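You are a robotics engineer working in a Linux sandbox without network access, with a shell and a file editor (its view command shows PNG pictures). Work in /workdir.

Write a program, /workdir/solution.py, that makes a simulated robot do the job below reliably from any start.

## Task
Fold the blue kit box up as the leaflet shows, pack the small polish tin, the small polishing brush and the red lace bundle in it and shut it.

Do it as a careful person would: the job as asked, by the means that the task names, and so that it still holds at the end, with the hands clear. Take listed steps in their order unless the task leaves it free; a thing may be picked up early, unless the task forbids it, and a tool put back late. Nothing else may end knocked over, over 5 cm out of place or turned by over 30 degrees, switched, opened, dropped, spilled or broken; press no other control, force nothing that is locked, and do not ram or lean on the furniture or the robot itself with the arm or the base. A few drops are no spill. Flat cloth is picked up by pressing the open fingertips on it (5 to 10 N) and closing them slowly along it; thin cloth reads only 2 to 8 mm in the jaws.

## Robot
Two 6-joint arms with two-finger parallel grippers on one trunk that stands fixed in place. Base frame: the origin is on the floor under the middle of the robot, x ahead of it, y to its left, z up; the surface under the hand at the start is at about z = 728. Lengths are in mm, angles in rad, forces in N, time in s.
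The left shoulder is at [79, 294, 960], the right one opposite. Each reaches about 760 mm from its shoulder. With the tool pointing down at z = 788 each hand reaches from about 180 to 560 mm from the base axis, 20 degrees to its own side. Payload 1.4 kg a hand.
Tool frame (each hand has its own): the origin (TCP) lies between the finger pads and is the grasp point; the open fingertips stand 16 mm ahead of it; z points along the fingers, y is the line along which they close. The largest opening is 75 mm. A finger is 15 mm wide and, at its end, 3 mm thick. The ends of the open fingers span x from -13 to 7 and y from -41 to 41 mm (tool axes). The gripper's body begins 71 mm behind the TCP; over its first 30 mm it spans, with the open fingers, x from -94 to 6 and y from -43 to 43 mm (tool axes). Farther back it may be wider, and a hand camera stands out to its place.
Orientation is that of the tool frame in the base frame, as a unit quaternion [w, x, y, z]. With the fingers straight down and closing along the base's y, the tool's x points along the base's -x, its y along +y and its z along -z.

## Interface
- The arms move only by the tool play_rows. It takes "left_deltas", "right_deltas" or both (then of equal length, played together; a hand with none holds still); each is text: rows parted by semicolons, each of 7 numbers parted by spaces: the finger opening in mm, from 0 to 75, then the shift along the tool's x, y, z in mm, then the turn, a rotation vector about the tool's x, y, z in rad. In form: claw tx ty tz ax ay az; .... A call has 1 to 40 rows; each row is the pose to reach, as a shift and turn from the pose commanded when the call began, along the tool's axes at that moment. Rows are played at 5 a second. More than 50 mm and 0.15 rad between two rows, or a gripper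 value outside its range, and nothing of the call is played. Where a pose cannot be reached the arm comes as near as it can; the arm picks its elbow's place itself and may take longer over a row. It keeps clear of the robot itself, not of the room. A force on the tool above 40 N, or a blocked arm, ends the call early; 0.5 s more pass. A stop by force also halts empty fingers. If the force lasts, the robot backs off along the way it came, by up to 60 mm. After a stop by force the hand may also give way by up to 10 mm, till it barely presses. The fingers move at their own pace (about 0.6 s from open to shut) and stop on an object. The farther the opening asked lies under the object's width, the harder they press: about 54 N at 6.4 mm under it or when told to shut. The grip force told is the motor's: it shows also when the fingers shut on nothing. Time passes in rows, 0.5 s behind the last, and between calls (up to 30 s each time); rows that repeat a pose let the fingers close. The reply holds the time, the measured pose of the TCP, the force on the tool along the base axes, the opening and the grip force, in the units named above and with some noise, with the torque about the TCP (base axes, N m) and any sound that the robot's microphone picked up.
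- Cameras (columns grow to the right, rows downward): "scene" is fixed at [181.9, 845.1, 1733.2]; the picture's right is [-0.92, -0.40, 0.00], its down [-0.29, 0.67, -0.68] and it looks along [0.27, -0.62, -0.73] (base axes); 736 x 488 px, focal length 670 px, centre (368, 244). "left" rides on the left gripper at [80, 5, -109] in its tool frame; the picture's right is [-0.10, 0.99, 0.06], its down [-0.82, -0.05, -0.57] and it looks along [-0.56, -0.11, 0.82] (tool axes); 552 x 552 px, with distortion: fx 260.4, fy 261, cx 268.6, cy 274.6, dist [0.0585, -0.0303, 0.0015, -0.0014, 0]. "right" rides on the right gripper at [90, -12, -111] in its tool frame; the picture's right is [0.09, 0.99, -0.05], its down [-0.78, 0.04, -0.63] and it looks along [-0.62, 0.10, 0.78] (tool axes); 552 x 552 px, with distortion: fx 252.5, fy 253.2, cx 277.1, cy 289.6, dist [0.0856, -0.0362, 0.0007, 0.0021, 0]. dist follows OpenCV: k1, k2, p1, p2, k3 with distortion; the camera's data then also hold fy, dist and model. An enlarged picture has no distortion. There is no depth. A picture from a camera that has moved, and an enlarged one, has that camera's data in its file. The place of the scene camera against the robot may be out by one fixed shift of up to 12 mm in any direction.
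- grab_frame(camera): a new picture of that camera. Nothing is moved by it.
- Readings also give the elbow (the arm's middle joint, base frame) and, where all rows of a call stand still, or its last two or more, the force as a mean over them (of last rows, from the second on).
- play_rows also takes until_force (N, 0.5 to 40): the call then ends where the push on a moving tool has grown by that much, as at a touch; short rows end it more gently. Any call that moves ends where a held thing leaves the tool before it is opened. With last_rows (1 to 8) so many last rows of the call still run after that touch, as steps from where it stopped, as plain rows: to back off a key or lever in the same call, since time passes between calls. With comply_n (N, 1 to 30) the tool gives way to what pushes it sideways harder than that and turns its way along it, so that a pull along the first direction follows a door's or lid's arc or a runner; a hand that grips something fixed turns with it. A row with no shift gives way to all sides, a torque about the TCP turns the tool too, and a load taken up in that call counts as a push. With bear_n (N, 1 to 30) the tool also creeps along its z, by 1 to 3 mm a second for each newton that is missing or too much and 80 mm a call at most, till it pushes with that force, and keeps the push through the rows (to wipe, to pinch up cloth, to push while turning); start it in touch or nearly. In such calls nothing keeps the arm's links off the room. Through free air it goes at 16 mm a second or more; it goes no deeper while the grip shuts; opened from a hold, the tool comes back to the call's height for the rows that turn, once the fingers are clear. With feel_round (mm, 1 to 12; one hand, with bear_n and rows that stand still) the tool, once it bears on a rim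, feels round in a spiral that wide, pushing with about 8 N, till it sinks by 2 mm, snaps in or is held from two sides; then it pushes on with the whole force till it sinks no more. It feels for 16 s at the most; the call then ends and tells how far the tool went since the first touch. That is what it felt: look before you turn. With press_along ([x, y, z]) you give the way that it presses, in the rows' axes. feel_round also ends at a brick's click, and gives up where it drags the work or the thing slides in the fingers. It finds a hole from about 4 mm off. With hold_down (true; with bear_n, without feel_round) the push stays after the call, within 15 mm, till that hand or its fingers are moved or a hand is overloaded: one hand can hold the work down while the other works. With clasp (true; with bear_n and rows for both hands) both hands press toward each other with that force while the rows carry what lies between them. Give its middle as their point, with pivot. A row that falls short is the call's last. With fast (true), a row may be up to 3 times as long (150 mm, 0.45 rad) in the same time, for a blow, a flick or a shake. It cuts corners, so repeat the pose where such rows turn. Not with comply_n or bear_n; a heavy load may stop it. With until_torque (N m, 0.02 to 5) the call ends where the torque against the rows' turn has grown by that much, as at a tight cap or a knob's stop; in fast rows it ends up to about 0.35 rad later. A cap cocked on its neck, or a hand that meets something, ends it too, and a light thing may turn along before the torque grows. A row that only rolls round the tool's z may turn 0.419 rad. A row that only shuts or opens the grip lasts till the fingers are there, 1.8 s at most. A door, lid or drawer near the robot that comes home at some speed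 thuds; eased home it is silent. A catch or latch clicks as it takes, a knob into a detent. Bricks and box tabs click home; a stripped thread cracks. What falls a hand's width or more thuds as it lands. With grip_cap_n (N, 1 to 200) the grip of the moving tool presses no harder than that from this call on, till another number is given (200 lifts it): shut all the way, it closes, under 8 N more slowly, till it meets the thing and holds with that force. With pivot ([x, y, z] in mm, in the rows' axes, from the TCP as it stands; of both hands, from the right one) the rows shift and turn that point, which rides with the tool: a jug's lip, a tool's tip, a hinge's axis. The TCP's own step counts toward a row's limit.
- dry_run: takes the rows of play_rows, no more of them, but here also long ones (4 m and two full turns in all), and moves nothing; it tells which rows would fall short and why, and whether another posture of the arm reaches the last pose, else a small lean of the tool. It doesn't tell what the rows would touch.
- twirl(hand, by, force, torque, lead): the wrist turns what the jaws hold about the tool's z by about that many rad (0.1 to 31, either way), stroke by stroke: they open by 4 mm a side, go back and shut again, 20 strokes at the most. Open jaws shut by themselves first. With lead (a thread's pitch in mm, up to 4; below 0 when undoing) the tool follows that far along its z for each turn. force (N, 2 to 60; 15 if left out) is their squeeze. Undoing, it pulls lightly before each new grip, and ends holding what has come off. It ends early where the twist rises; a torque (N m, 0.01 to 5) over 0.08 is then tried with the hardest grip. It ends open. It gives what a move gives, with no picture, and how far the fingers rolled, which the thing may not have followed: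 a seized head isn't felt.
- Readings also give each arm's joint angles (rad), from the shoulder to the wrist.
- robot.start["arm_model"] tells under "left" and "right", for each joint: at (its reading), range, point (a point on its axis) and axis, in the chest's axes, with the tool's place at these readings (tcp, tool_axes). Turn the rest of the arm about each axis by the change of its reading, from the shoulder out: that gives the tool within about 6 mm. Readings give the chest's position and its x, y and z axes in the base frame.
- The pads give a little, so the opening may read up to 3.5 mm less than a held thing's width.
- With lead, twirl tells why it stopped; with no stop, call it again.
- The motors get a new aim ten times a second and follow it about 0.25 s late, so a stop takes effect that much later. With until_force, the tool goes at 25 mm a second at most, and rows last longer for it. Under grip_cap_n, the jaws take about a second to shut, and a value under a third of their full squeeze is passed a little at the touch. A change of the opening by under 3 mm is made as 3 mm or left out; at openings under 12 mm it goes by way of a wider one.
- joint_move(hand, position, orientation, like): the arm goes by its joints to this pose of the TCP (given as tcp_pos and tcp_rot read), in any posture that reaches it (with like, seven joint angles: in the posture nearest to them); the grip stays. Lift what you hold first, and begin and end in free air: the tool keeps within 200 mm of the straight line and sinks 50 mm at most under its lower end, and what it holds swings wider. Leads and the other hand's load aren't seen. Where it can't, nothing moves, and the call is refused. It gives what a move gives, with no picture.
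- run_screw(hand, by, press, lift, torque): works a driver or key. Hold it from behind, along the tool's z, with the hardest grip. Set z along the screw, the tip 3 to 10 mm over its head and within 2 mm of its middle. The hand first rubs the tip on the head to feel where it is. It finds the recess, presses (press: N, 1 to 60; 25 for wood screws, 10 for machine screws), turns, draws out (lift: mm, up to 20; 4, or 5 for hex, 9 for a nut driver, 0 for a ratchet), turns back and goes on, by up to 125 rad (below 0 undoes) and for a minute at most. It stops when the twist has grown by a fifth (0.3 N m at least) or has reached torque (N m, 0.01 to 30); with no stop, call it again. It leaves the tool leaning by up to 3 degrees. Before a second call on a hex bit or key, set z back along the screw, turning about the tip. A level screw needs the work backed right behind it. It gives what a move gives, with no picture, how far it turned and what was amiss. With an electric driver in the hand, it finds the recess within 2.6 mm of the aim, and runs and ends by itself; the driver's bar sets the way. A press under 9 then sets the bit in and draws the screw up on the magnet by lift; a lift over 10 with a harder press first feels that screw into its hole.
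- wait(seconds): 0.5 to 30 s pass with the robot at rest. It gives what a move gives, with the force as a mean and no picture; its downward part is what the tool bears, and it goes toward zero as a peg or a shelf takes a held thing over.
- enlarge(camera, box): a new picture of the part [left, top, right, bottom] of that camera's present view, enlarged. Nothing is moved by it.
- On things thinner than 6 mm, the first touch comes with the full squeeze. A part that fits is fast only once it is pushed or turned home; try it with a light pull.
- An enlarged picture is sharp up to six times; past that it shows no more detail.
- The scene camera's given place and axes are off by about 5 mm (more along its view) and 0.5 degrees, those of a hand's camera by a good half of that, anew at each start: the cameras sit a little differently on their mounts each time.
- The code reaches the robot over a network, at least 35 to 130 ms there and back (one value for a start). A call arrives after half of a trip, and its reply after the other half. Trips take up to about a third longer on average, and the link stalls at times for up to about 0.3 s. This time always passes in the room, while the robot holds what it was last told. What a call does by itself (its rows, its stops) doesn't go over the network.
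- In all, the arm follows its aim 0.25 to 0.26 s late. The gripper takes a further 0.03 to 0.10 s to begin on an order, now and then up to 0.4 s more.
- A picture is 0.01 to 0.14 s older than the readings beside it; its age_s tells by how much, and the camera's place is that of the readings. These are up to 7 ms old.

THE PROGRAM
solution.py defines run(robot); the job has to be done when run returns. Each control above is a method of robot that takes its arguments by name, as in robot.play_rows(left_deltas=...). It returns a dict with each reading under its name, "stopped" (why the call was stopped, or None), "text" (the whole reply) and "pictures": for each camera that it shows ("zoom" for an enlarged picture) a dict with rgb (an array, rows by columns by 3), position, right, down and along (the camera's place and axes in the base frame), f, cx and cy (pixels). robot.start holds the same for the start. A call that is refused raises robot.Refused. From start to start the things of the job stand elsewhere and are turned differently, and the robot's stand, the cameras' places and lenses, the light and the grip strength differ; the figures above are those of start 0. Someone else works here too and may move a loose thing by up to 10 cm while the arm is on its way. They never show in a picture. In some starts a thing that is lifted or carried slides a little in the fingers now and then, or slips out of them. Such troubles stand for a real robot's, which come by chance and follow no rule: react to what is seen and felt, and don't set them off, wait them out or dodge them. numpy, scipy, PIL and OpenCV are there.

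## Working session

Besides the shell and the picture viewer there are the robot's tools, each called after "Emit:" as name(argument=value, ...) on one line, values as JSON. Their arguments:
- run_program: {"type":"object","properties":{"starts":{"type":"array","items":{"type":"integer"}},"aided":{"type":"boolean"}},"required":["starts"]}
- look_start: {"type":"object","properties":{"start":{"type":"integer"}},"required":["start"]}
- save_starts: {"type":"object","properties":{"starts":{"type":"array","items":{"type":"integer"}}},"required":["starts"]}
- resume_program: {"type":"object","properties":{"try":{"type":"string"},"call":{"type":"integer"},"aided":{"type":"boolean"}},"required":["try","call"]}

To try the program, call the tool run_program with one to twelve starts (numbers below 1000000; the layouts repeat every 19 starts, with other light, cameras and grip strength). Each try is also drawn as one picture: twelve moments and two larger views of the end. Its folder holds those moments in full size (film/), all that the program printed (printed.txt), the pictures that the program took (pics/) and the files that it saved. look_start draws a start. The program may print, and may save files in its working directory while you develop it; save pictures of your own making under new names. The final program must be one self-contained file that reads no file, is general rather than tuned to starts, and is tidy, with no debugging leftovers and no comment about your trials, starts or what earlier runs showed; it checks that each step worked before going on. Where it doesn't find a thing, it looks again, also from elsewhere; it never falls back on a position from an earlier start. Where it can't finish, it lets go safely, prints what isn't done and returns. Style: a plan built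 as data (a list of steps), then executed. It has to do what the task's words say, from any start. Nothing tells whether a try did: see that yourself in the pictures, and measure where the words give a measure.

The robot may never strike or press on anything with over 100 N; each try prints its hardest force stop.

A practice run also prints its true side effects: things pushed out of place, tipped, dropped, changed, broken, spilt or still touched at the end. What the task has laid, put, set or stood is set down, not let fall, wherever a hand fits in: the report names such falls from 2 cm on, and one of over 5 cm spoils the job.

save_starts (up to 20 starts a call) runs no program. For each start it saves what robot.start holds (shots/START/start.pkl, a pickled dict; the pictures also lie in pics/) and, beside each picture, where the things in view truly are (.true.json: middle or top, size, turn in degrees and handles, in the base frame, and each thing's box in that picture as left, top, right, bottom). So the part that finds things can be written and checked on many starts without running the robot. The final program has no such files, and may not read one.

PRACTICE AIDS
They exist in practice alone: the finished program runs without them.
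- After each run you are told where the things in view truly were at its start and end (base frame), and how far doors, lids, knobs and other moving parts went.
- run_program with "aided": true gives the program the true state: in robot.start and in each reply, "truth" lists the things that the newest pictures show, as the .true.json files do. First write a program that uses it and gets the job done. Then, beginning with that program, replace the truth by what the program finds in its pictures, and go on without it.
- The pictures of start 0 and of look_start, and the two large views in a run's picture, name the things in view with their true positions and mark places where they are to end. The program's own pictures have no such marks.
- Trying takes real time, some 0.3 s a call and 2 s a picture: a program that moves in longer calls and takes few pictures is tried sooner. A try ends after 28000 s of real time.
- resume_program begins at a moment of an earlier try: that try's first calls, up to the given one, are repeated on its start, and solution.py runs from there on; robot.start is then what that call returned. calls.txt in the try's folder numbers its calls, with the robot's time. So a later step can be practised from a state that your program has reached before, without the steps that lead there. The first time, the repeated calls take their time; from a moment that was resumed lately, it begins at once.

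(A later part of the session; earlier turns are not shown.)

```bash
cd /workdir/dev; cat flat.py x0.py
```

```text
from scipy.spatial.transform import Rotation as Rot
import cv2
T=3.0
def mirror(poly): return [(-x,y) for x,y in reversed(poly)]
def both(half): return half+mirror(half)
WING=[(92.3,118),(98,119.5),(104,123),(110,128.5),(116,136),(129,159),(129,213.5),(92.3,227.5)]
PANELS={
 'base':(None,(0,0),(1,0),both([(96.5,-66.5),(96.5,66.5)])),
 'front wall':('base',(0,-66.5),(-1,0),both([(98,-111.5),(98,-66.5)])),
 'wall top':('front wall',(0,-111.5),(-1,0),both([(94,-118.5),(94,-111.5)])),
 'inner wall':('wall top',(0,-118.5),(-1,0),both([(36,-160.6),(38,-163.6),(68,-163.6),(70,-160.6),(90.3,-160.6),(94,-118.5)])),
 'back wall':('base',(0,66.5),(1,0),both([(96.5,66.5),(96.5,111.5)])),
 'lid':('back wall',(0,111.5),(1,0),both([(92.3,111.5),(92.3,234.5)])),
 'lid flap':('lid',(0,234.5),(1,0),both([(87,234.5),(76,270.8)])),
}
for name,sg in (('right',1),('left',-1)):
    m=(lambda p:p) if sg>0 else mirror
    PANELS[name+' side']=('base',(96.5*sg,0),(0,-sg),m([(96.5,-63.5),(141.5,-63.5),(141.5,63.5),(96.5,63.5)]))
    PANELS[name+' front ear']=(name+' side',(0,-63.2),(-1,0),m([(99.6,-121.3),(129.5,-121.3),(139.7,-102),(139.7,-63.2),(99.6,-63.2)]))
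    PANELS[name+' back ear']=(name+' side',(0,63.2),(1,0),m([(99.6,63.2),(139.7,63.2),(139.7,96),(129.5,115.3),(99.6,115.3)]))
    PANELS[name+' lid wing']=('lid',(92.3*sg,0),(0,-sg),m(WING))
def project(pic,P):
    d=np.asarray(P,float)-np.array(pic['position'])
    z=d@np.array(pic['along']); zz=np.maximum(z,1.0); x=np.clip(d@np.array(pic['right'])/zz,-50,50); y=np.clip(d@np.array(pic['down'])/zz,-50,50)
    if pic.get('dist') is not None:
        k1,k2,p1,p2,k3=pic['dist']; r2=np.minimum(x*x+y*y,2.2); g=1+k1*r2+k2*r2**2+k3*r2**3; on=r2<2.2
        x,y=x*g+on*(2*p1*x*y+p2*(r2+2*x*x)), y*g+on*(p1*(r2+2*y*y)+2*p2*x*y)
    return np.stack([pic['cx']+pic['f']*x-PX,pic['cy']+pic.get('fy',pic['f'])*y-PX],-1)
PX=0.5
def inside(poly,pts):
    poly=np.asarray(poly,float); a=poly; b=np.roll(poly,-1,0); x=pts[:,None,0]; y=pts[:,None,1]
    cr=((a[:,1]>y)!=(b[:,1]>y))&(x<a[:,0]+(y-a[:,1])*(b[:,0]-a[:,0])/np.where(b[:,1]==a[:,1],1,b[:,1]-a[:,1]))
    return cr.sum(1)%2==1
def outline(step=4.0):
    out=[]
    polys=[(n,v[3]) for n,v in PANELS.items()]
    slot=[(35,-61.7),(35,-57.2),(71,-57.2),(71,-61.7)]
    for k,(n,poly) in enumerate(polys+[('base',slot),('base',mirror(slot))]):
        poly=np.array(poly,float)
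        for a,b in zip(poly,np.roll(poly,-1,0)):
            L=np.linalg.norm(b-a); t=(b-a)/L; nrm=np.array([t[1],-t[0]]); m=int(L/step)
            for j in range(m):
                p=a+(b-a)*(j+.5)/m
                if k>=len(polys) or not any(inside(q,np.array([p+nrm*d for d in (1,3,5)])).any() for _,q in polys): out.append((n,p,nrm))
    return out
OUT=outline()
def cardness(rgb):
    f=cv2.GaussianBlur(rgb.astype(np.float32),(0,0),0.8); R,B=f[...,0],f[...,2]
    wood=(R>1.2*B)&(R>40); k=np.median(B[wood]/R[wood]) if wood.sum()>500 else .5
    return B-k*R,np.log((B+6)/(R+6))
def samp(img,uv): return cv2.remap(img,uv[...,0].astype(np.float32),uv[...,1].astype(np.float32),cv2.INTER_LINEAR,borderMode=cv2.BORDER_REPLICATE)
def fit_flat(pic,c,B,pivot,ranges=(30,30,20,12,8,5,3,3),dbg=None):
    m,lr=cardness(pic['rgb']); H,Wd=m.shape
    P0=np.array([[*p,T] for _,p,_ in OUT])@B.T+c; N0=np.array([[*n,0] for _,_,n in OUT])@B.T; T0=np.cross(B[:,2],N0)
    x=np.zeros(6); tr=lambda x,P:(P-pivot)@Rot.from_rotvec(x[3:]).as_matrix().T+pivot+x[:3]
    for rg in ranges:
        uv=project(pic,tr(x,P0)); t=project(pic,tr(x,P0+T0))-uv; o=project(pic,tr(x,P0+N0))-uv
        n=np.stack([t[:,1],-t[:,0]],1); n/=np.linalg.norm(n,axis=1)[:,None]+1e-9; n*=np.sign((n*o).sum(1))[:,None]
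        ok=(uv>3).all(1)&(uv[:,0]<Wd-3)&(uv[:,1]<H-3)
        s=np.arange(-rg-2,rg+2.1,.5); L=uv[:,None]+n[:,None]*s[None,:,None]; v=samp(m,L); l=samp(lr,L)
        g=(v[:,2:-6]-v[:,6:-2])/(v[:,:-8]+10)*(l[:,:-8]>0.4)*(l[:,8:]<0.3)
        if rg>6:
            far=samp(lr,L[:,4:-4]+n[:,None]*6); g=g*(far<-0.1)
        j=np.argmax(g*(1-0.5*(s[4:-4]/rg)**2),1); j=np.clip(j,1,g.shape[1]-2); i=np.arange(len(j)); a,b,d=g[i,j-1],g[i,j],g[i,j+1]
        ok&=b>0.25; off=s[4:-4][j]+.5*np.clip((a-d)/(2*(a-2*b+d)-1e-9),-1,1)
        tgt=uv+n*off[:,None]
        for it in range(4):
            res=lambda x:((project(pic,tr(x,P0[ok]))-tgt[ok])*n[ok]).sum(1)
            r=res(x); J=np.stack([(res(x+e*h)-r)/h for e,h in zip(np.eye(6),[.01]*3+[1e-4]*3)],1)
            sc=max(rg/4,.6); w=1/(1+(r/sc)**2)**2/sc**2*.1
            Pr=np.diag(1/np.array([10,10,10,.07,.07,.07])**2); A=J.T@(J*w[:,None])+Pr
            x=x-np.linalg.solve(A,J.T@(w*r)+Pr@x)
    if dbg is not None:
        im=pic['rgb'].copy()
        for p,k in zip(project(pic,tr(x,P0)),ok): cv2.circle(im,(int(round(p[0])),int(round(p[1]))),1,(0,255,0) if k else (255,0,0),-1)
        dbg.append(im)
    return x,A-Pr,(np.abs(r)<1).sum(),np.median(np.abs(r))

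import pickle,base64,time
np.set_printoptions(precision=1, suppress=True, linewidth=200)
HAND0=np.array([[0,-1,0],[-1,0,0],[0,0,-1.]]).T
def aim(lean=0,az=0,spin=0): return rot(Z,az)@rot(Y,lean)@rot(Z,spin-az)@HAND0
class Count:
    def __init__(s,r): s.r=r; s.n=0; s.start=r.start; s.Refused=r.Refused
    def __getattr__(s,k):
        def f(**kw): s.n+=1; return getattr(s.r,k)(**kw)
        return f
class Job:
    def __init__(s,robot):
        s.rig=Rig(robot); s.truth={}; s.note(robot.start); s.views={h:[] for h in HANDS}
    def note(s,r):
        s.seen={t['name'].replace('blue kit box ',''):t for t in r.get('truth') or []}; s.truth.update(s.seen); b=s.truth['blue kit box']
        if not hasattr(s,'z'): s.z=(b['foot_top_z'][0]+b['foot_top_z'][1]-3+b['centre'][2]-1.5)/3
        ax=[t['axis'] for n,t in s.seen.items() if n=='front wall']
        s.yaw=b['yaw']
        if ax: s.yaw+=wrap(np.degrees(np.arctan2(ax[0][1],ax[0][0]))+180-s.yaw)
        s.c=vec(*b['centre'][:2],s.z); s.B=rot(Z,s.yaw); return r
    def see(s,tag='',cam='scene',zoom=None):
        r=s.note(s.rig.robot.grab_frame(camera=cam) if zoom is None else s.zoom(*zoom)); b=s.truth['blue kit box']
        print(tag,b['centre'],round(s.yaw,1),b.get('tilt'),' '.join('%s=%.0f'%(''.join(w[0] for w in k.split()),v['now']) for k,v in s.seen.items() if abs(v.get('now',0))>1))
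    def zoom(s,P,w=100):
        u,v=project(s.scene,s.c+s.B@vec(*P)); return s.rig.robot.enlarge(camera='scene',box=[int(max(0,u-w)),int(max(0,v-w*.66)),int(min(736,u+w)),int(min(488,v+w*.66))])
    def M(s,h): return s.B@np.diag([-SIDE[h],1,1])
    def goal(s,h,P,R,gap=0,F=(0,0,0),at=(0,0,0)):
        M=s.M(h); return Goal(s.c+M@(vec(*P)-R@vec(*at)),M@R@np.diag([1,-SIDE[h],1]),gap,M@vec(*F))
    def where(s,h,at=(0,0,0)):
        p,R=s.rig.arms[h].pose(); return s.M(h).T@(p+R@(vec(*at)*[1,-SIDE[h],1])-s.c)
    def rep(s,h,at=(0,0,0),tag=''):
        a=s.rig.arms[h]; print(' ',tag,h[0],s.where(h,at),'lag',s.M(h).T@(a.goal.tip-a.pose()[0]),'F',s.M(h).T@a.goal.force,'gap',a.gap)
    def calibrate(s):
        s.scene={k:v for k,v in s.rig.robot.start['pictures']['scene'].items() if k!='rgb'}
        for P,R in [((130,0,120),aim(0,0,20)),((130,-40,60),aim(10,0,90)),((90,0,60),aim(45,20,20)),((100,40,100),aim(35,-50,40)),((90,30,50),aim(20,-40,-10))]:
            s.rig.move({h:[s.goal(h,P,R,60)] for h in HANDS},hold=4,step=30,turn=.12)
            for h in HANDS:
                a=s.rig.arms[h]; a.learn_friction(); pic=s.rig.robot.grab_frame(camera=h)['pictures'][h]; p,R_=a.forward(a.joints)
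                x,A,n,med=fit_flat(pic,s.c,s.B,p)
                if n>60: s.views[h].append((a.joints,a.sense,p-exp(-x[3:])@x[:3],exp(-x[3:])@R_,np.linalg.inv(np.linalg.inv(A+1e-9*np.eye(6))+np.diag([.3,.3,.3,.002,.002,.002])**2)))
        for h in HANDS:
            a=s.rig.arms[h]
            for it in range(4):
                H=np.diag(ERROR_SPREAD**-2.); G=H@(ERROR_MEAN-a.error); rs=[]
                for q,se,p,R,Wt in s.views[h]:
                    P,A,t,Ra=a.chain(q); J=np.r_[a.jacobian(q),A.T]
                    F=np.concatenate([J*c for c in a.causes(q,se)]+[np.block([[np.eye(3),np.cross(np.eye(3),t-P[0]).T],[np.zeros((3,3)),np.eye(3)]]),np.block([[Ra,np.cross(Ra.T,Ra@[-85,0,126]).T],[np.zeros((3,3)),Ra]])],1)
                    pp,RR=a.pose(q,se); r=np.r_[p-pp,log(R@RR.T)]-F[:,LENS]@a.error[LENS]; H+=F.T@Wt@F; G+=F.T@Wt@r; rs.append(r@Wt@r)
                a.error=a.error+np.linalg.solve(H,G)
            print('cal',h,np.array(rs),a.friction*1e3); a.goal=Goal(*a.pose(),a.goal.gap)
    def travel(s,goals,top=90):
        paths={}
        for h,g in goals.items():
            a=s.rig.arms[h].goal; up=lambda g:g.shifted(Z*max(0,s.z+top-g.tip[2]))
            paths[h]=[up(a),up(g),g]
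        s.rig.move(paths,step=25,turn=.12,hold=2)
def run(robot):
    robot=Count(robot)
    if STATE: j,robot.n,k0=pickle.loads(base64.b64decode(STATE)),*STATE_AT; job=Job.__new__(Job); job.__dict__=j; arms=job.rig; job.rig=Rig.__new__(Rig); job.rig.robot=robot; job.rig.arms={}
    else: job=Job(robot); k0=0; arms={}
    rd=job.rig.read
    def read(r):
        job.now={t['name'][13:]:t.get('now') for t in r['truth']}
        for l in r.get('text','').split('\n'):
            if 'sound' in l.lower() or 'heard' in l.lower(): print('  >>',l)
        return rd(r)
    job.rig.read=read
    od=Arm.orders
    def orders(a,goals):
        o=job.rig.arms[OTHER[a.name]]; B=[a.balls(g) for g in goals]; bc=min(map(body_clearance,B)); tb=min((b[:,2]-b[:,3])[[0,1,2,3,4,8,9,10,14,15,16]].min() for b in B)-job.z
        bad=[g for g in goals if not a.reaches(g)]
        if bad or bc<5 or tb<10: print('  !!',a.name,'body %.0f table %.0f'%(bc,tb),np.round(a.solve(bad[-1]),2).tolist() if bad else '')
        return od(a,goals)
    Arm.orders=orders
    pl=job.rig.play
    def play(o):
        A=job.rig.arms; c=min(clearance(*[A[h].balls(Goal(*o[h][i]) if h in o else Goal(*A[h].command,A[h].goal.gap)) for h in HANDS]) for i in range(len(next(iter(o.values())))))
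        if c<0: print('  !! arms %.0f'%c)
        pl(o)
    job.rig.play=play
    for h,d in arms.items(): a=job.rig.arms[h]=Arm.__new__(Arm); a.__dict__=d; a.goal=Goal(**a.goal)
    for k,(f,*args) in enumerate(PLAN):
        if k<k0: continue
        print('##',k,f.__name__,*args); f(job,*args)
        pickle.dump((dict(job.__dict__,rig={h:dict(a.__dict__,goal=a.goal.__dict__) for h,a in job.rig.arms.items()}),robot.n),open(f'ck{k+1}.pkl','wb'))
```

```bash
cd /workdir/dev; cat x1.py x2.py mk.py
```

```text
def hold(s,h,P,R,N=20,gap=20):
    s.rig.move({h:[s.goal(h,(*P,3),R,gap),s.goal(h,(*P,3),R,gap,(0,0,-N))]},step=6)
def unhold(s,h):
    a=s.rig.arms[h]; s.rig.move({h:[a.goal.shifted(0*Z),a.goal.shifted(15*Z)]},step=6)
def sweep(s,h,o,axis,u0,angles,r,R,gap,at,F,most,settle=2):
    G=[];Wy=[]
    for a in angles:
        u=rot(axis,a)@u0; n=np.cross(axis,u); G.append(s.goal(h,vec(*o)+r*u-1.5*n,R(a) if callable(R) else R,gap,n*(F(a) if callable(F) else F),at(n) if callable(at) else at)); Wy.append(s.M(h)@n)
    s.rig.push(h,G,Wy,most,settle)
def lift_side(s,h,N=10):
    o=OTHER[h]; RH=aim(25,0,90); at=(0,1.5,0)
    s.travel({o:s.goal(o,(30,0,20),RH,20),h:s.goal(h,(150,0,25),aim(0,0,0),0)})
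    hold(s,o,(30,0),RH,28)
    def arc(a,F,Ft,r=45):
        u=rot(-Y,a)@X; n=np.cross(-Y,u); return s.goal(h,vec(96.5,0,1.5)+(r-.35*F)*u-1.5*n,aim(-a*.5,0,0),0,-F*u+Ft*n,at)
    s.rig.move({h:[arc(0,0,0,52),arc(0,0,-1,50)]},step=5)
    s.rig.move({h:[arc(0,2,-1),arc(0,4,-1.5)]},step=4); s.rig.move({h:[arc(0,N,-4)]},step=4); print(s.where(h,at),end=' ')
    for a in range(0,45,6):
        s.rig.move({h:[arc(a,N,min(a*.24,4.9))]},step=5,hold=0); e=s.now.get(h+' side',-1); d=rot(Y,e)@(s.where(h,at)-[96.5,0,1.5]); print('%.0f:%.1f/%.1f'%(e,45-d[0],d[2]+1.5),end=' ')
        if d[0]<35: break
    else: s.rig.move({h:[arc(30,N*.7,2.5),arc(18,2,0),arc(18,0,0,55)]},step=5)
    s.see('rel',h)
def side(s,h):
    R=aim(45,0,0); at=(0,-15,0); gap=30
    s.rig.move({h:[s.goal(h,(150,0,40),aim(20,0,0),gap,at=at),s.goal(h,(150,0,8),R,gap,at=at)]},turn=.12)
    s.rig.move({h:[s.goal(h,(148,0,2),R,gap,(0,0,-.5),at),s.goal(h,(130,0,2),R,gap,(-1,0,-.5),at)]},step=5); s.rep(h,at,s.now.get(h+' side'))
    sweep(s,h,(96.5,0,1.5),-Y,X,(12,30,50,70,90),33,R,gap,at,5,14,0); s.rep(h,at,s.now.get(h+' side'))
    s.rig.move({h:[s.goal(h,(112,0,32),R,gap,(-1,0,0),at),s.goal(h,(128,0,22),R,gap,at=at),s.goal(h,(150,0,25),R,gap,at=at),s.goal(h,(145,0,18),R,0),s.goal(h,(130,0,18),R,0)]},step=8)
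    R=lambda a:aim(np.clip(170-a,15,45),0,0)
    sweep(s,h,(96.5,0,1.5),-Y,X,[45,70,90,110,128,138,149],36,R,0,(0,1.5,0),lambda a:a/35 if a<130 else 9,12,4); s.rig.read(s.rig.robot.wait(seconds=5)); s.rep(h,tag=s.now.get(h+' side'))
    s.rig.move({h:[s.goal(h,vec(96.5,0,1.5)+38*rot(-Y,b)@X,R(b)) for b in range(136,60,-12)]},step=5); s.see('rel',h)
    unhold(s,OTHER[h])
def lead(R,n,d):
    V=np.array([(x,y*(1.5+.2*e),-e) for e in(0,d) for x in(4,-4-.7*e) for y in(1,-1)]); v=V@R.T; k=(v@n).max()
    return R.T@(k*n)
def ears(s,h):
    o=OTHER[h]; RH=aim(22,0,10); P=(55,0)
    for e,end in((-1,'front'),(1,'back')):
        R=lambda a:aim(np.interp(a,(50,110),(30,12)),0,np.clip(90+e*(a-90),10,100 if e>0 else 140))
        g={h:s.goal(h,(125,e*106,12),R(0))}
        if e<0: g[o]=s.goal(o,(*P,20),RH,0)
        s.travel(g,70)
        if e<0: hold(s,o,P,RH,20,0)
        arc=lambda a,r,z,F=1,b=None:s.goal(h,vec(96.5,63.2*e,z)+r*rot(Z*e,a)@Y*e,R(b or a),0,F*rot(Z*e,a)@-X)
        for A in [(-15,45,12),(10,45,12),(35,45,12)],[(55,43,14)],[(75,40,18)],[(95,37,22)],[(115,37,22),(136,38,20)]:
            s.rig.move({h:[arc(*a) for a in A]},step=6); s.rep(h,tag=(s.now.get(f'{h} {end} ear'),s.now.get(f'{h} side')))
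        s.rig.read(s.rig.robot.wait(seconds=3))
        s.rig.move({h:[arc(b,42,20,0,136) for b in(115,90,70,50)]},step=8); s.see('rel',h)
    unhold(s,o)
def tip(s,e,lean,by):
    P=vec(98,-20 if e<0 else -12,20); R=aim(lean,-90*e,0); o=vec(0,66.5*e,1.5); name='front wall' if e<0 else 'back wall'
    s.travel({h:s.goal(h,P-45*R[:,2],R,36) for h in HANDS})
    s.rig.move({h:[s.goal(h,P,R,36)] for h in HANDS},step=10); s.rig.move({h:[s.goal(h,P,R,0)] for h in HANDS},hold=3); s.rep(LEFT); s.rep(RIGHT)
    arc=lambda h,a:s.goal(h,o+rot(X,-e*a)@(P-o),rot(X,-e*a)@R,0,(0,0,-min(a/8,3)))
    for A in (10,20),(30,),(40,by):
        s.rig.move({h:[arc(h,a) for a in A] for h in HANDS}); s.rep(RIGHT,tag=(a:=A[-1],s.now.get(name)))
    s.rig.read(s.rig.robot.wait(seconds=3)); print([(t['name'][13:],t.get('now',t.get('tilt'))) for t in s.rig.robot.grab_frame(camera='scene')['truth']])
    s.rig.move({h:[arc(h,a).shifted(0*Z) for a in np.linspace(by,0,7)] for h in HANDS})
    s.rig.move({h:[s.goal(h,P,R,30)] for h in HANDS},hold=3); s.rig.move({h:[s.goal(h,P-50*R[:,2],R,30)] for h in HANDS}); s.see('rel',RIGHT); s.see('rel',LEFT)
def ang(s,*names): return [s.now.get(n) for n in names]
FW=('front wall','wall top','inner wall','right front ear','left front ear','right side','left side')
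def roll(s,h):
    o=OTHER[h]; RH=aim(28,0,20); P=(45,15); R=aim(18,0,90); x=25; u=lambda a:vec(0,-np.cos(np.radians(a)),np.sin(np.radians(a))); H=vec(x,-66.5,1.5)
    s.travel({o:s.goal(o,(*P,20),RH,0),h:s.goal(h,(x,-166,20),R,0)},70)
    hold(s,o,P,RH,28,0)
    for A in (22,35,50),(65,80),(95,):
        s.rig.push(h,[s.goal(h,H+93*u(a)+[0,-4,-14],R,0,3*u(a+90)) for a in A],[s.M(h)@u(a+90) for a in A],7,0); s.rep(h,tag=ang(s,*FW))
    def pt(t,rho=31):
        b=min(90,.6*t); return H+45*Z+7*u(90+b)+rho*u(90+t)-2.5*u(180+t)
    for t in range(30,166,15):
        gap=0 if t<40 else min(56,pt(t)[1]+84)
        s.rig.push(h,[s.goal(h,pt(t)-[0,gap/2,0],R,gap,7*u(180+t))],[s.M(h)@u(180+t)],16,0); s.rep(h,(0,-gap/2,0),tag=(t,ang(s,*FW)))
    s.see('',h)
def squeeze(s,h):
    R=aim(18,0,90); x=25; o=OTHER[h]; RH=aim(28,0,20)
    for gap in 5,8:
        s.rig.move({h:[s.goal(h,(x,-63,16),R,gap)]},hold=5); s.rep(h,tag=ang(s,*FW))
        if gap==5: unhold(s,o); s.travel({o:s.goal(o,(55,-60,55),RH,0)},65)
    for F in 0,5,10,15,20,25,30:
        s.rig.move({o:[s.goal(o,(55,-60,48),RH,0,(0,0,-F))]},hold=2); s.rep(o,tag=ang(s,*FW)+[s.rig.arms[h].gap])
    print(s.rig.robot.wait(seconds=1)['text'])
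    s.rig.move({h:[s.goal(h,(x,-63,16),R,40)]},hold=3); s.rep(h,tag=ang(s,*FW)); unhold(s,o); s.rep(h,tag=ang(s,*FW)); s.rig.move({h:[s.goal(h,(x,-63,70),R,40)]},hold=3); s.rep(h,tag=ang(s,*FW)); s.see('rel',h)
LD=('back wall','lid','right lid wing','left lid wing','lid flap')
def lidgoal(s,h,beta,lid,P,R,gap=0,F=(0,0,0),at=(0,0,0),Fw=(0,0,0)):
    H=vec(0,66.5,1.5)+45*rot(X,beta)@Y; L=rot(X,beta+lid-90)
    return s.goal(h,H+L@vec(*P),L@R,gap,L@vec(*F)+Fw,at)
def back(s,h):
    o=OTHER[h]; RH=aim(28,-40,70); P=(30,-22); gap=40; at=(0,-20,0); r=108; x=110
    R=lambda a:rot(Z,np.interp(a,(20,80),(-20,0)))@aim(55,0,np.interp(a,(20,90),(10,90)))
    arc=lambda a,x,F=0:s.goal(h,vec(x,66.5,1.5)+rot(X,a)@vec(0,r,-1.5),R(a),gap,F*rot(X,a)@Z,at)
    s.travel({o:s.goal(o,(*P,20),RH,0),h:arc(10,150)},90)
    hold(s,o,P,RH,28,0); s.rig.move({h:[arc(10,x)]},step=10)
    for A in (22,35),(50,65),(80,92):
        s.rig.move({h:[arc(a,x,2.5) for a in A]}); s.rep(h,at,ang(s,*LD))
    s.rig.read(s.rig.robot.wait(seconds=2))
    s.rig.move({h:[lidgoal(s,h,90,0,(x,0,63),R(90),0,(0,-1,0))]},hold=4); s.rep(h,tag=ang(s,*LD))
    unhold(s,o); s.rig.move({o:[s.goal(o,(70,-20,80),RH,gap),s.goal(o,(160,0,110),R(90),gap),lidgoal(s,o,90,0,(160,0,80),R(90),gap),lidgoal(s,o,90,0,(x,0,63),R(90),gap)]})
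    s.rig.move({o:[lidgoal(s,o,90,0,(x,0,63),R(90),0)]},hold=4); s.rep(o,tag=ang(s,*LD))
    for b,l in (70,30),(60,50),(60,66):
        s.rig.move({k:[lidgoal(s,k,b,l,(x,0,63),R(90),0,Fw=(0,0,-4))] for k in HANDS}); s.rep(o,tag=ang(s,*LD))
    s.rig.read(s.rig.robot.wait(seconds=2))
    s.rig.move({k:[lidgoal(s,k,55,35,(x,0,63),R(90),0)] for k in HANDS}); s.rep(o,tag=ang(s,*LD)); s.see('',zoom=((0,60,60),110))
def sync(s,h):
    a=s.rig.arms[h]; print('before',(a.inverse(*a.command)-a.joints)*1e3,a.sense); p,R=a.command
    r=s.rig.read(s.rig.robot.joint_move(hand=h,position=(p-TIP*R[:,2]).tolist(),orientation=np.roll(Rotation.from_matrix(R).as_quat(),1).tolist()))
    print('after',(a.inverse(*a.command)-a.joints)*1e3,r['stopped'],[l for l in r['text'].split('\n') if not l.startswith(('left_','right_','chest'))])
BL=(48,38)
def squash(s,h,w,F=3):
    d=np.interp(w,(90,130),(24,29)); P=vec(92.3,0,72)+rot(Z,-w)@vec(d,1.5,0); gap=50 if w<100 else 2-P[1]
    return lidgoal(s,h,*BL,P+[0,gap/2,0],aim(65,0,90),gap,(-F*np.sin(np.radians(w)),0,0))
def wg(s,h,w,gap=0,d=17.7): return lidgoal(s,h,*BL,vec(92.3,0,63+(d-17.7)*.7)+d*rot(Z,-w)@X,rot(Z,-w)@aim(55,0,90),gap)
def fg(s,h,f=0,gap=0,out=0):
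    R=rot(X,f)@aim(40,0,90); return lidgoal(s,h,*BL,vec(45,0,123)+14*rot(X,f)@Z-out*R[:,2],R,gap)
def wings(s):
    for W in [(20,0),(40,0),(60,0),(80,0),(100,0),(125,0)],[(110,20),(90,40),(75,60),(68,80),(63,100),(60,125)]:
        s.rig.move({h:[wg(s,h,w[h==LEFT]) for w in W] for h in HANDS},hold=10); s.rep(RIGHT,tag=ang(s,*LD))
    s.rig.move({h:[wg(s,h,w[h==LEFT]) for w in ((66,110),(68,90),(68,68))] for h in HANDS})
    h=LEFT; s.rig.move({h:[wg(s,h,68,16)]},hold=3); s.rig.move({h:[wg(s,h,68,16,60),lidgoal(s,h,*BL,(140,-20,170),aim(45,-20,70),40)]})
def takeflap(s,h):
    s.rig.move({h:[fg(s,h,0,40,60),fg(s,h,0,40)]}); s.rig.move({h:[fg(s,h)]},hold=4); s.rep(h,tag=ang(s,*LD))
def pinch(s,h):
    R=aim(65,0,90)
    if h==RIGHT: s.rig.move({h:[wg(s,h,68,16)]},hold=3); s.rig.move({h:[wg(s,h,68,16,55),lidgoal(s,h,*BL,(135,-30,85),aim(60,-30,60),30)]})
    else: s.rig.move({h:[fg(s,h,0,30)]},hold=3); s.rig.move({h:[fg(s,h,0,30,60),lidgoal(s,h,*BL,(150,0,150),R,50)]})
    s.rig.move({h:[lidgoal(s,h,*BL,(125,0,75),R,50)]},hold=3)
    for w in 60,75,90,105,120,135,148:
        s.rig.move({h:[squash(s,h,w,min(3,(w-60)/15))]},step=5,hold=2); s.rep(h,tag=(w,ang(s,*LD)))
    s.rig.move({h:[lidgoal(s,h,*BL,(52,-7,72),R,16)]},step=5,hold=15); s.rep(h,tag=ang(s,*LD))
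    s.rig.move({h:[lidgoal(s,h,*BL,(60,-18,72),R,60),lidgoal(s,h,*BL,(130,-18,90),R,60),lidgoal(s,h,*BL,(150,0,170),R,50)]},step=8,hold=3); s.see('',h)
PLAN=[(Job.calibrate,),(lift_side,RIGHT),(side,RIGHT),(lift_side,LEFT),(side,LEFT),(ears,RIGHT),(ears,LEFT),(tip,-1,17,48),(roll,RIGHT),(squeeze,RIGHT),(tip,1,37,46),(back,RIGHT),(wings,),(takeflap,LEFT),(pinch,RIGHT),(takeflap,RIGHT),(pinch,LEFT)]
def wgoal(s,h,b,w,gap=0,off=(0,0,0),y=178):
    T=rot(X,b); return s.goal(h,vec(0,66.5,1.5)+T@(vec(92.3,y-66.5,0)+off+20*rot(-Y,w)@X),T@aim(90-w,0,0)@rot(Y,-12),gap)
def wings(s,b=18):
    s.travel({h:wgoal(s,h,b,35,50,(25,0,-8)) for h in HANDS})
    s.rig.move({h:[wgoal(s,h,b,35,50,(-8,0,-12))] for h in HANDS},step=10); s.rep(RIGHT,tag=ang(s,*LD))
    s.rig.move({h:[wgoal(s,h,b,35,30,(-3,0,-9)),wgoal(s,h,b,35,15,(0,0,-4)),wgoal(s,h,b,35,0)] for h in HANDS},hold=4); s.rep(RIGHT,tag=ang(s,*LD)); s.rep(LEFT)
    for W in [(60,35),(80,35),(105,35)],[(85,55),(65,75),(55,90),(55,105)]:
        s.rig.move({h:[wgoal(s,h,b,w[h==LEFT]) for w in W] for h in HANDS},hold=6); s.rep(RIGHT,tag=ang(s,*LD))
    s.rig.move({h:[wgoal(s,h,b,w[h==LEFT]) for w in ((57,80),(57,57))] for h in HANDS})
    s.rig.move({h:[wgoal(s,h,b,57,14)] for h in HANDS},hold=3); s.rig.move({h:[wgoal(s,h,b,57,14,(22,0,34))] for h in HANDS}); s.see('',RIGHT)
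def wing(s,h,x0=92.3,L=36.7,y=180):
    o=OTHER[h]; RH=aim(42,-30,90); e=x0+L; name=h+' lid wing'; P=lambda b,n:vec(25,66.5,1.5)+rot(X,b)@vec(0,70,n)
    R=lambda a:rot(X,22)@aim(np.clip(170-a,20,52),0,0)
    s.travel({o:s.goal(o,P(18,15),RH,0),h:s.goal(h,(e+15,y,50),R(0),0)})
    s.rig.move({o:[s.goal(o,P(9,1.5),RH,0)]},step=6); hold(s,o,(25,136.5),RH,16,0); s.rep(o,tag=ang(s,*LD))
    s.rig.move({h:[s.goal(h,(e+6,y,15),R(0),0),s.goal(h,(e-11,y,15),R(0),0)]},step=8,hold=2)
    fold(s,h,vec(x0,y,1.5),50,150,L-8,R,lambda a:(a-45)/16,name)
    s.rig.read(s.rig.robot.wait(seconds=3)); s.rep(h,tag=s.now.get(name))
    s.rig.move({h:[s.goal(h,vec(x0,y,1.5)+(L-7)*rot(-Y,b)@X,R(b)) for b in range(150,50,-15)]},step=5)
    s.rig.move({h:[s.goal(h,(e+15,y,40),R(0),0)]})
    s.rig.move({o:[s.goal(o,P(0,1.5),RH,0),s.goal(o,P(9,1.5),RH,0),s.goal(o,P(18,15),RH,0)]},step=6); s.see('rel',h)

def fold(s,h,o,a,end,r,R,F,name,at=(0,1.5,0)):
    arm=s.rig.arms[h]; extra=np.zeros(2); M=s.M(h)
    for i in range(16):
        b=min(a+20,end); u=rot(-Y,b)@X; n=np.cross(-Y,u); f=F(b)+extra[1]
        g=s.goal(h,o+r*u+(.37*f-1.5)*n,R(b),0,f*n+extra[0]*u,at); s.rig.move({h:[g]},step=6,hold=2)
        j=arm.jacobian(arm.joints); more=M.T@np.linalg.solve(j/STIFFNESS@j.T,g.tip-arm.pose()[0])
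        extra=np.clip(extra+vec(.3*more@u,.6*more@n),(-1,-F(b)),(1,8))
        d=s.where(h,at)-o-(.37*f-1.5)*n; a=np.degrees(np.arctan2(d[2],d[0]))%360; print('   %.0f %.0f r%.1f'%(b,a,np.hypot(d[0],d[2])),extra,s.now.get(name))
        if a>end-3: break
def fg(s,h,b,l,f,gap=0,out=0,x=30):
    R=rot(X,f)@aim(55,0,90); return lidgoal(s,h,b,l,vec(x,0,123)+14*rot(X,f)@Z-out*R[:,2],R,gap)
def back(s,h,top=116):
    o=OTHER[h]; RH=aim(28,-40,70); P=(45,-22); gap=50; at=(0,-25,0); r=186
    R=lambda a:rot(Z,np.interp(a,(20,80),(-25,0)))@aim(55,0,np.interp(a,(20,90),(10,90)))
    arc=lambda a,x,F=0:s.goal(h,vec(x,66.5,1.5)+rot(X,a)@vec(0,r,-1.5),R(a),gap,F*rot(X,a)@Z,at)
    s.travel({o:s.goal(o,(*P,20),RH,0),h:arc(11,140)},100)
    hold(s,o,P,RH,24,0); s.rig.move({h:[arc(11,64)]},step=10); s.rep(h,at,ang(s,*LD))
    for A in (22,35),(50,65),(80,96):
        s.rig.move({h:[arc(a,np.interp(a,(35,80),(60,30)),1.5) for a in A]}); s.rep(h,at,ang(s,*LD))
    s.rig.move({h:[lidgoal(s,h,90,8,(30,-12,137),R(90),26),fg(s,h,90,8,0)]},hold=4); s.rep(h,tag=ang(s,*LD))
    for b,l,f in (75,0,40),(60,0,80),(42,0,top):
        s.rig.move({h:[fg(s,h,b,l,f)]},hold=2); s.rep(h,tag=ang(s,*LD))
    s.rig.read(s.rig.robot.wait(seconds=2)); s.see('',zoom=((0,80,60),120))
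    s.rig.move({h:[fg(s,h,47,0,66)]}); s.rig.move({h:[fg(s,h,47,0,66,16)]},hold=3); s.rig.move({h:[fg(s,h,47,0,66,16,70)]}); unhold(s,o); s.see('',h)



def servo(s,h,G,lo,hi,settle=1):
    arm=s.rig.arms[h]; o=OTHER[h]; other=s.rig.arms[o]; M=s.M(h); extra=getattr(s,'extra',np.zeros(3))
    for g in G+G[-1:]*settle:
        p,R=other.pose(); T=exp(Z*log(R@s.held[1].T)[2]); g=replace(g,tip=s.held[0]+(p-s.held[0])*[1,1,0]+T@(g.tip-s.held[0]))
        f=np.clip(M.T@g.force+extra,lo,hi); s.rig.move({h:[replace(g,force=M@f)],o:[replace(other.goal,force=M@vec(-f[0],-f[1],-8))]},step=6,hold=2)
        j=arm.jacobian(arm.joints); extra=f-M.T@g.force+.5*M.T@np.linalg.solve(j/STIFFNESS@j.T,g.tip-arm.pose()[0])
    s.extra=extra; p,R=other.pose(); print('      B',M.T@(p-s.held[0]),np.degrees(M.T@log(R@s.held[1].T)),other.gap)
FAR=(4,-20,0); NEAR=(4,20,0)
def onlid(s,h,b,l,off=0,F=(0,0,0),x=None,r=98):
    H=vec(0,66.5,1.5)+45*rot(X,b)@Y; t=b+l; L=rot(X,t-90); x=np.interp(t,(50,85),(55,0)) if x is None else x
    az=np.interp(t,(50,90),(-20,0))
    return s.goal(h,H+L@vec(x,2+off,r),aim(55,az,az+np.interp(t,(90,136,158),(0,40,64))),40,F,FAR)
def psi(s,h): p=s.where(h,FAR); return '%.1f r%.0f'%(np.degrees(np.arctan2(p[2]-48,72-p[1])),np.hypot(p[2]-48,72-p[1]))

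GR=aim(57,0,90); GP=vec(79,-63.2,41.5)
def lower(s,h):
    o=OTHER[h]; R=GR; P=GP; rep=lambda:s.rep(h,FAR,tag=(psi(s,h),ang(s,*LD)))
    s.travel({o:s.goal(o,P+[0,0,22],R,28),h:onlid(s,h,40,6,28,x=130)},100)
    s.rig.move({o:[s.goal(o,P,R,28)]},step=10,hold=3); s.rig.move({o:[s.goal(o,P,R,2)]},hold=4); s.rep(o,tag=ang(s,*FW))
    s.rig.move({h:[onlid(s,h,40,6,28)],o:[s.goal(o,P,R,2,(0,0,-8))]},step=10); s.held=s.rig.arms[o].pose(); s.rep(o)
    for A in [(55,8,14,(0,-.7,.3)),(70,10,5,(0,-1.2,0))],[(85,13,0,(0,-1.7,0))]:
        s.rig.move({h:[onlid(s,h,*a) for a in A]},step=10,hold=2); rep()
    for l,F in (26,(0,-1.7,-.7)),(39,(0,-1.4,-1.5)),(50,(0,-1,-2)),(60,(0,-.7,-2.2)),(68,(0,-.5,-2.2)):
        servo(s,h,[onlid(s,h,88,l,0,F)],(-1,-3,-4),(1,0,1)); rep()
    s.see('',o)
def tuck(s,h):
    o=OTHER[h]; rep=lambda:s.rep(h,NEAR,tag=(psi(s,h),ang(s,*LD))); s.held=s.rig.arms[o].pose()
    R=lambda t:rot(X,np.interp(t,(0,30),(0,18)))@aim(55,0,np.interp(t,(-22,0,30),(64,90,105)))
    far=s.where(h,FAR)
    servo(s,h,[s.goal(h,far,R(t),40,(0,0,-2.2),FAR) for t in (-8,4)],(-.5,-1,-5),(.5,1,0)); rep()
    for y,z,t,Fy,Fz in (-55,79,10,2,-2.5),(-49,76,16,4,-2.5),(-46,73,22,5.5,-2.5),(-46,67,25,5.5,-2.5),(-47,61,28,5.5,-2.5),(-48,56,28,5.5,-2.5):
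        servo(s,h,[s.goal(h,(0,y,z),R(t),40,(0,Fy,Fz),NEAR)],(-1,0,-6),(1,12,0)); rep()
    s.see('',o); far=s.where(h,FAR)
    s.rig.move({h:[s.goal(h,far,R(t),40,(0,Fy,-2),FAR) for t,Fy in ((20,0),(0,0),(-15,0))],o:[s.rig.arms[o].goal.shifted(0*Z)]},step=6,hold=2); rep()
    s.rig.move({o:[s.goal(o,GP+[2,0,2],GR,17)]},hold=3); rep(); s.rig.move({o:[s.goal(o,GP+[12,0,16],GR,17)]},step=5,hold=2); rep(); s.rep(o); s.rig.move({o:[s.goal(o,GP+[70,0,30],GR,17)]},step=10); rep(); s.see('',o)
    for F in 5,10,15,20: s.rig.move({h:[s.goal(h,(0,far[1]-3,48),R(-15),40,(0,0,-F),FAR)]},hold=2); rep()
    s.rig.read(s.rig.robot.wait(seconds=5)); unhold(s,h); s.rig.move({h:[s.rig.arms[h].goal.shifted(60*Z)]})
    for i in range(3): s.rig.read(s.rig.robot.wait(seconds=5)); print(ang(s,*LD))
    s.see('',o)
PLAN=PLAN[:11]+[(wings,),(wing,RIGHT),(wing,LEFT),(back,RIGHT),(lower,RIGHT),(tuck,RIGHT)]
LD=('back wall','lid','lid flap')
"""mk.py file... [@run:step]  -> solution.py (optionally with a checkpoint embedded)"""
import sys,pickle,base64,glob
src=''; st='\nSTATE=None\n'
for a in sys.argv[1:]:
    if a[0]=='@':
        r,k=a[1:].split(':'); d=glob.glob(f'/workdir/runs/{int(r):03d}_*')[0] if r.isdigit() else '/workdir/runs/'+r; j,n=pickle.load(open(f'{d}/ck{k}.pkl','rb'))
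        st=f'\nSTATE={base64.b64encode(pickle.dumps(j))!r}\nSTATE_AT=({n},{k})\n'; print('resume',d.split('/')[-1],'call',n)
    else: src+=open(f'/workdir/dev/{a}.py').read()
open('/workdir/solution.py','w').write(src+st); compile(src,'s','exec')
```

```bash
cd /workdir; ls runs/046_start6 runs/046_start6/film runs/046_start6/pics; cat runs/046_start6/printed.txt; cat runs/045_start6/printed.txt | head -40
```

```text
runs/046_start6:
calls.txt
ck17.pkl
film
film.png
pics
printed.txt
solution.py

runs/046_start6/film:
00_512s.png
01_512s.png
02_540s.png
03_540s.png
04_540s.png
05_571s.png
06_571s.png
07_605s.png
08_605s.png
09_605s.png
10_611s.png
11_611s.png

runs/046_start6/pics:
326_left.json
326_left.png
342_left.json
342_left.png
348_left.json
348_left.png
360_left.json
360_left.png
## 16 tuck right
      B [-0.1  0.2 -0.4] [-0.   0.1 -0. ] 8.9
  ('24.2 r102', [89.0, 66.7, 63.9]) r [ -0.3 -61.4  88.1] lag [-2.   6.5  1.9] F [-0.1  0.1 -1.7] gap 40.1
      B [-0.1 -1.8 -0.9] [-0.4  0.1 -0.1] 8.9
  ('23.0 r95', [84.8, 74.2, 76.7]) r [  1.2 -54.4  77.7] lag [-1.4 -2.6  1.2] F [-1.   2.7 -2.7] gap 40.3
      B [-0.2 -2.6 -0.9] [-0.6  0.  -0.1] 8.9
  ('25.0 r90', [84.8, 74.5, 93.8]) r [  1.5 -48.2  75. ] lag [-1.8 -4.7  0.9] F [-0.8  4.1 -2.1] gap 40.3
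      B [ 0.  -2.9 -0.9] [-0.7  0.  -0.1] 8.9
  ('26.4 r90', [84.8, 74.8, 103.2]) r [  1.3 -45.7  73.1] lag [-1.3 -3.3 -0.1] F [-0.9  4.8 -1.6] gap 40.3
      B [ 0.1 -2.5 -0.8] [-0.6 -0.  -0.1] 8.9
  ('22.5 r90', [85.3, 77.7, 103.1]) r [  1.2 -47.3  65.5] lag [-1.3 -1.7  1.5] F [-0.7  4.2 -1. ] gap 40.3
      B [ 0.1 -2.4 -0.7] [-0.5  0.  -0.1] 8.9
  ('18.6 r92', [85.8, 80.3, 102.0]) r [  1.4 -49.7  58.6] lag [-1.9  0.5  2.5] F [-1.  4. -1.] gap 40.3
      B [ 0.  -2.8 -0.8] [-0.7  0.  -0.1] 8.9
  ('16.8 r91', [85.9, 81.5, 102.0]) r [  1.6 -49.8  55.4] lag [-1.6 -1.1  0.5] F [-1.   3.9 -1. ] gap 40.3
 [391.0, 33.0, 741.0] -90.6 0 lf=102 lfe=90 wt=84 l=82 iw=96 fw=90 llw=100 ls=89 rlw=98 rs=90 bw=86
  ('13.5 r89', [85.9, 81.5, 93.9]) r [ -7.9 -52.4  78.6] lag [-3.1 -0.7  5.7] F [ 0.  0. -2.] gap 40.1
  ('14.4 r89', [85.9, 81.5, 94.8]) r [ -8.5 -51.8  80.1] lag [-2.5 -1.2  4.3] F [ 0.  0. -2.] gap 40.1
  ('17.4 r88', [85.9, 81.3, 95.1]) r [-12.1 -50.4  84.2] lag [ 1.4 -2.7  0. ] F [ 0.  0. -2.] gap 40.1
   l [ 90.9 -66.3  55.6] lag [0.1 3.1 1.9] F [0. 0. 0.] gap 16.8
  ('15.6 r91', [None, 80.8, 95.2]) r [-10.5 -53.4  83. ] lag [-0.3  0.4  1.6] F [ 0.  0. -2.] gap 40.1
 [391.0, 111.0, 753.0] -92.3 8 lfe=90 rlw=98 llw=100 ls=89 rs=90 lf=95 l=81 wt=84 fw=89 iw=95 rbe=89
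  ('21.7 r71', [85.9, 82.0, 93.8]) r [-20.4 -32.9  82. ] lag [ 13.1 -23.3 -25.5] F [ 0.  0. -5.] gap 40.1
  ('17.2 r67', [85.9, 82.1, 93.5]) r [-18.  -30.1  75.3] lag [ 10.1 -26.  -18.7] F [  0.   0. -10.] gap 40.1
  ('15.0 r63', [85.9, 82.2, 93.2]) r [-15.3 -26.8  71.2] lag [  7.  -29.2 -14.9] F [  0.   0. -15.] gap 40.1
  ('10.2 r59', [85.9, 82.3, 93.0]) r [-14.4 -24.   65.1] lag [  5.8 -32.   -8.9] F [  0.   0. -20.] gap 40.1
[None, 79.4, 91.7]
[None, 79.4, 91.7]
[None, 79.4, 91.7]
 [389.0, 107.0, 741.0] -91.1 0 lfe=90 llw=99 ls=89 lf=92 l=79 wt=84 iw=95 fw=89 rlw=98 lbe=89 rs=90
## 15 lower right
  [89.6, 84.3, 96.2, None, 89.6, None, 89.3] l [ 78.5 -64.   41.7] lag [ 0.5  0.8 -0.2] F [0. 0. 0.] gap 8.9
   l [ 79.7 -63.7  40.2] lag [-0.7  0.5  1.3] F [ 0.  0. -8.] gap 8.9
  ('107.1 r88', [73.9, 12.1, 60.9]) r [  4.8  98.  132.4] lag [3.2 7.5 6.9] F [ 0.  -1.2  0. ] gap 40.1
  ('78.3 r94', [88.3, 13.3, 60.9]) r [ -0.2  52.9 140.1] lag [0.3 5.7 3.6] F [ 0.  -1.7  0. ] gap 40.1
      B [1.1 0.5 0.6] [ 0.  -0.4  0. ] 8.9
  ('63.9 r96', [90.6, 24.5, 60.9]) r [  0.9  29.5 134.6] lag [-0.7  1.3  2.2] F [-0.1 -1.6 -0.5] gap 40.1
      B [0.6 1.2 0.7] [ 0.1 -0.5  0.1] 8.9
  ('51.9 r99', [90.6, 36.5, 60.9]) r [ -0.2  11.1 125.9] lag [0.6 1.1 0.1] F [-0.1 -1.2 -0.9] gap 40.1
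      B [0.5 1.  0.6] [ 0.2 -0.4  0. ] 8.9
  ('41.2 r98', [90.6, 47.8, 60.9]) r [  1.   -1.6 112.5] lag [-0.6 -1.5  1.1] F [ 0.4 -0.9 -0.9] gap 40.1
      B [-0.   1.4  0.6] [ 0.2 -0.4  0.1] 8.9
  ('32.0 r99', [90.5, 57.7, 60.9]) r [  0.1 -11.5 100.3] lag [-0.2 -0.9 -0.1] F [ 0.4 -0.7 -0.8] gap 40.1
      B [1.  0.2 0.3] [ 0.2 -0.4 -0.1] 8.9
  ('26.8 r98', [90.5, 62.7, 60.9]) r [ -1.6 -15.6  92.3] lag [ 1.2 -3.6 -3.9] F [ 0.2 -0.7 -1.3] gap 40.1
 [391.0, 33.0, 741.0] -90.6 0 lf=61 l=63 llw=101 ls=89 wt=84 iw=96 fw=90 rlw=99 rs=90 bw=90 lbe=90
## 16 tuck right
      B [-0.1  0.2 -0.4] [-0.   0.1 -0. ] 8.9
  ('24.2 r102', [89.0, 66.7, 63.9]) r [ -0.3 -61.4  88.1] lag [-2.   6.5  1.9] F [-0.1  0.1 -1.7] gap 40.1
      B [-0.1 -1.8 -0.9] [-0.4  0.1 -0.1] 8.9
  ('23.0 r95', [84.8, 74.2, 76.5]) r [  1.2 -54.4  77.7] lag [-1.4 -2.6  1.2] F [-1.   2.7 -2.7] gap 40.3
      B [-0.2 -2.6 -0.9] [-0.6  0.  -0.1] 8.9
  ('24.9 r91', [84.8, 74.5, 93.7]) r [  1.2 -48.5  74.9] lag [-1.4 -4.3  1.1] F [-0.8  4.1 -2.1] gap 40.3
      B [-0.1 -3.6 -1.2] [-0.7  0.  -0.1] 8.9
  ('27.1 r87', [84.8, 74.9, 109.4]) r [  1.6 -42.6  72.6] lag [-1.8 -4.2  0.3] F [-0.8  5.4 -1.5] gap 40.3
      B [ 0.  -2.7 -0.5] [-0.7 -0.1 -0.1] 8.9
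  ('23.7 r89', [85.2, 77.1, 108.9]) r [  1.2 -45.5  66.7] lag [-1.2 -1.4  0.2] F [-1.   4.8 -1.3] gap 40.3
      B [-0.3 -2.9 -1.4] [-0.8  0.  -0.1] 8.9
  ('19.6 r90', [85.7, 80.2, 105.1]) r [  1.4 -47.6  59.5] lag [-1.6 -2.2  1.6] F [-0.8  4.4 -1. ] gap 40.3
 [391.0, 33.0, 741.0] -90.6 0 lf=105 lfe=90 wt=84 l=80 iw=96 fw=90 llw=100 ls=89 rlw=98 rs=90 bw=86
  ('15.0 r87', [85.8, 80.3, 94.7]) r [ -7.9 -50.4  80.3] lag [-3.1 -0.3  7.8] F [ 0.  0. -3.] gap 40.1
  ('16.3 r90', [None, 77.6, 65.6]) r [-11.1 -52.6  83.6] lag [0.4 1.8 4.8] F [ 0.  0. -3.] gap 40.1
  ('4.6 r79', [None, 84.6, 40.1]) r [ -9.2 -44.9  62.5] lag [ 2.3 -8.9 -5.6] F [ 0.  0. -5.] gap 40.1
  ('2.5 r76', [None, 85.5, 33.1]) r [ -8.3 -42.8  59. ] lag [  1.4 -11.   -2.3] F [  0.   0. -10.] gap 39.8
  ('1.0 r77', [None, 86.2, 25.8]) r [ -7.9 -43.9  57. ] lag [  1.  -10.   -0.3] F [  0.   0. -15.] gap 39.8
  ('-2.6 r79', [None, 88.7, 8.1]) r [ -4.9 -45.1  52. ] lag [-1.9 -8.7  4.7] F [  0.   0. -20.] gap 39.6
[None, 83.4, 29.2]
[None, 83.4, 29.2]
[None, 83.4, 29.2]
 [393.0, 72.0, 741.0] -98.0 0 lfe=90 lf=29 llw=100 wt=84 ls=89 fw=89 iw=95 l=83 rlw=98 rs=90 rbe=89
```

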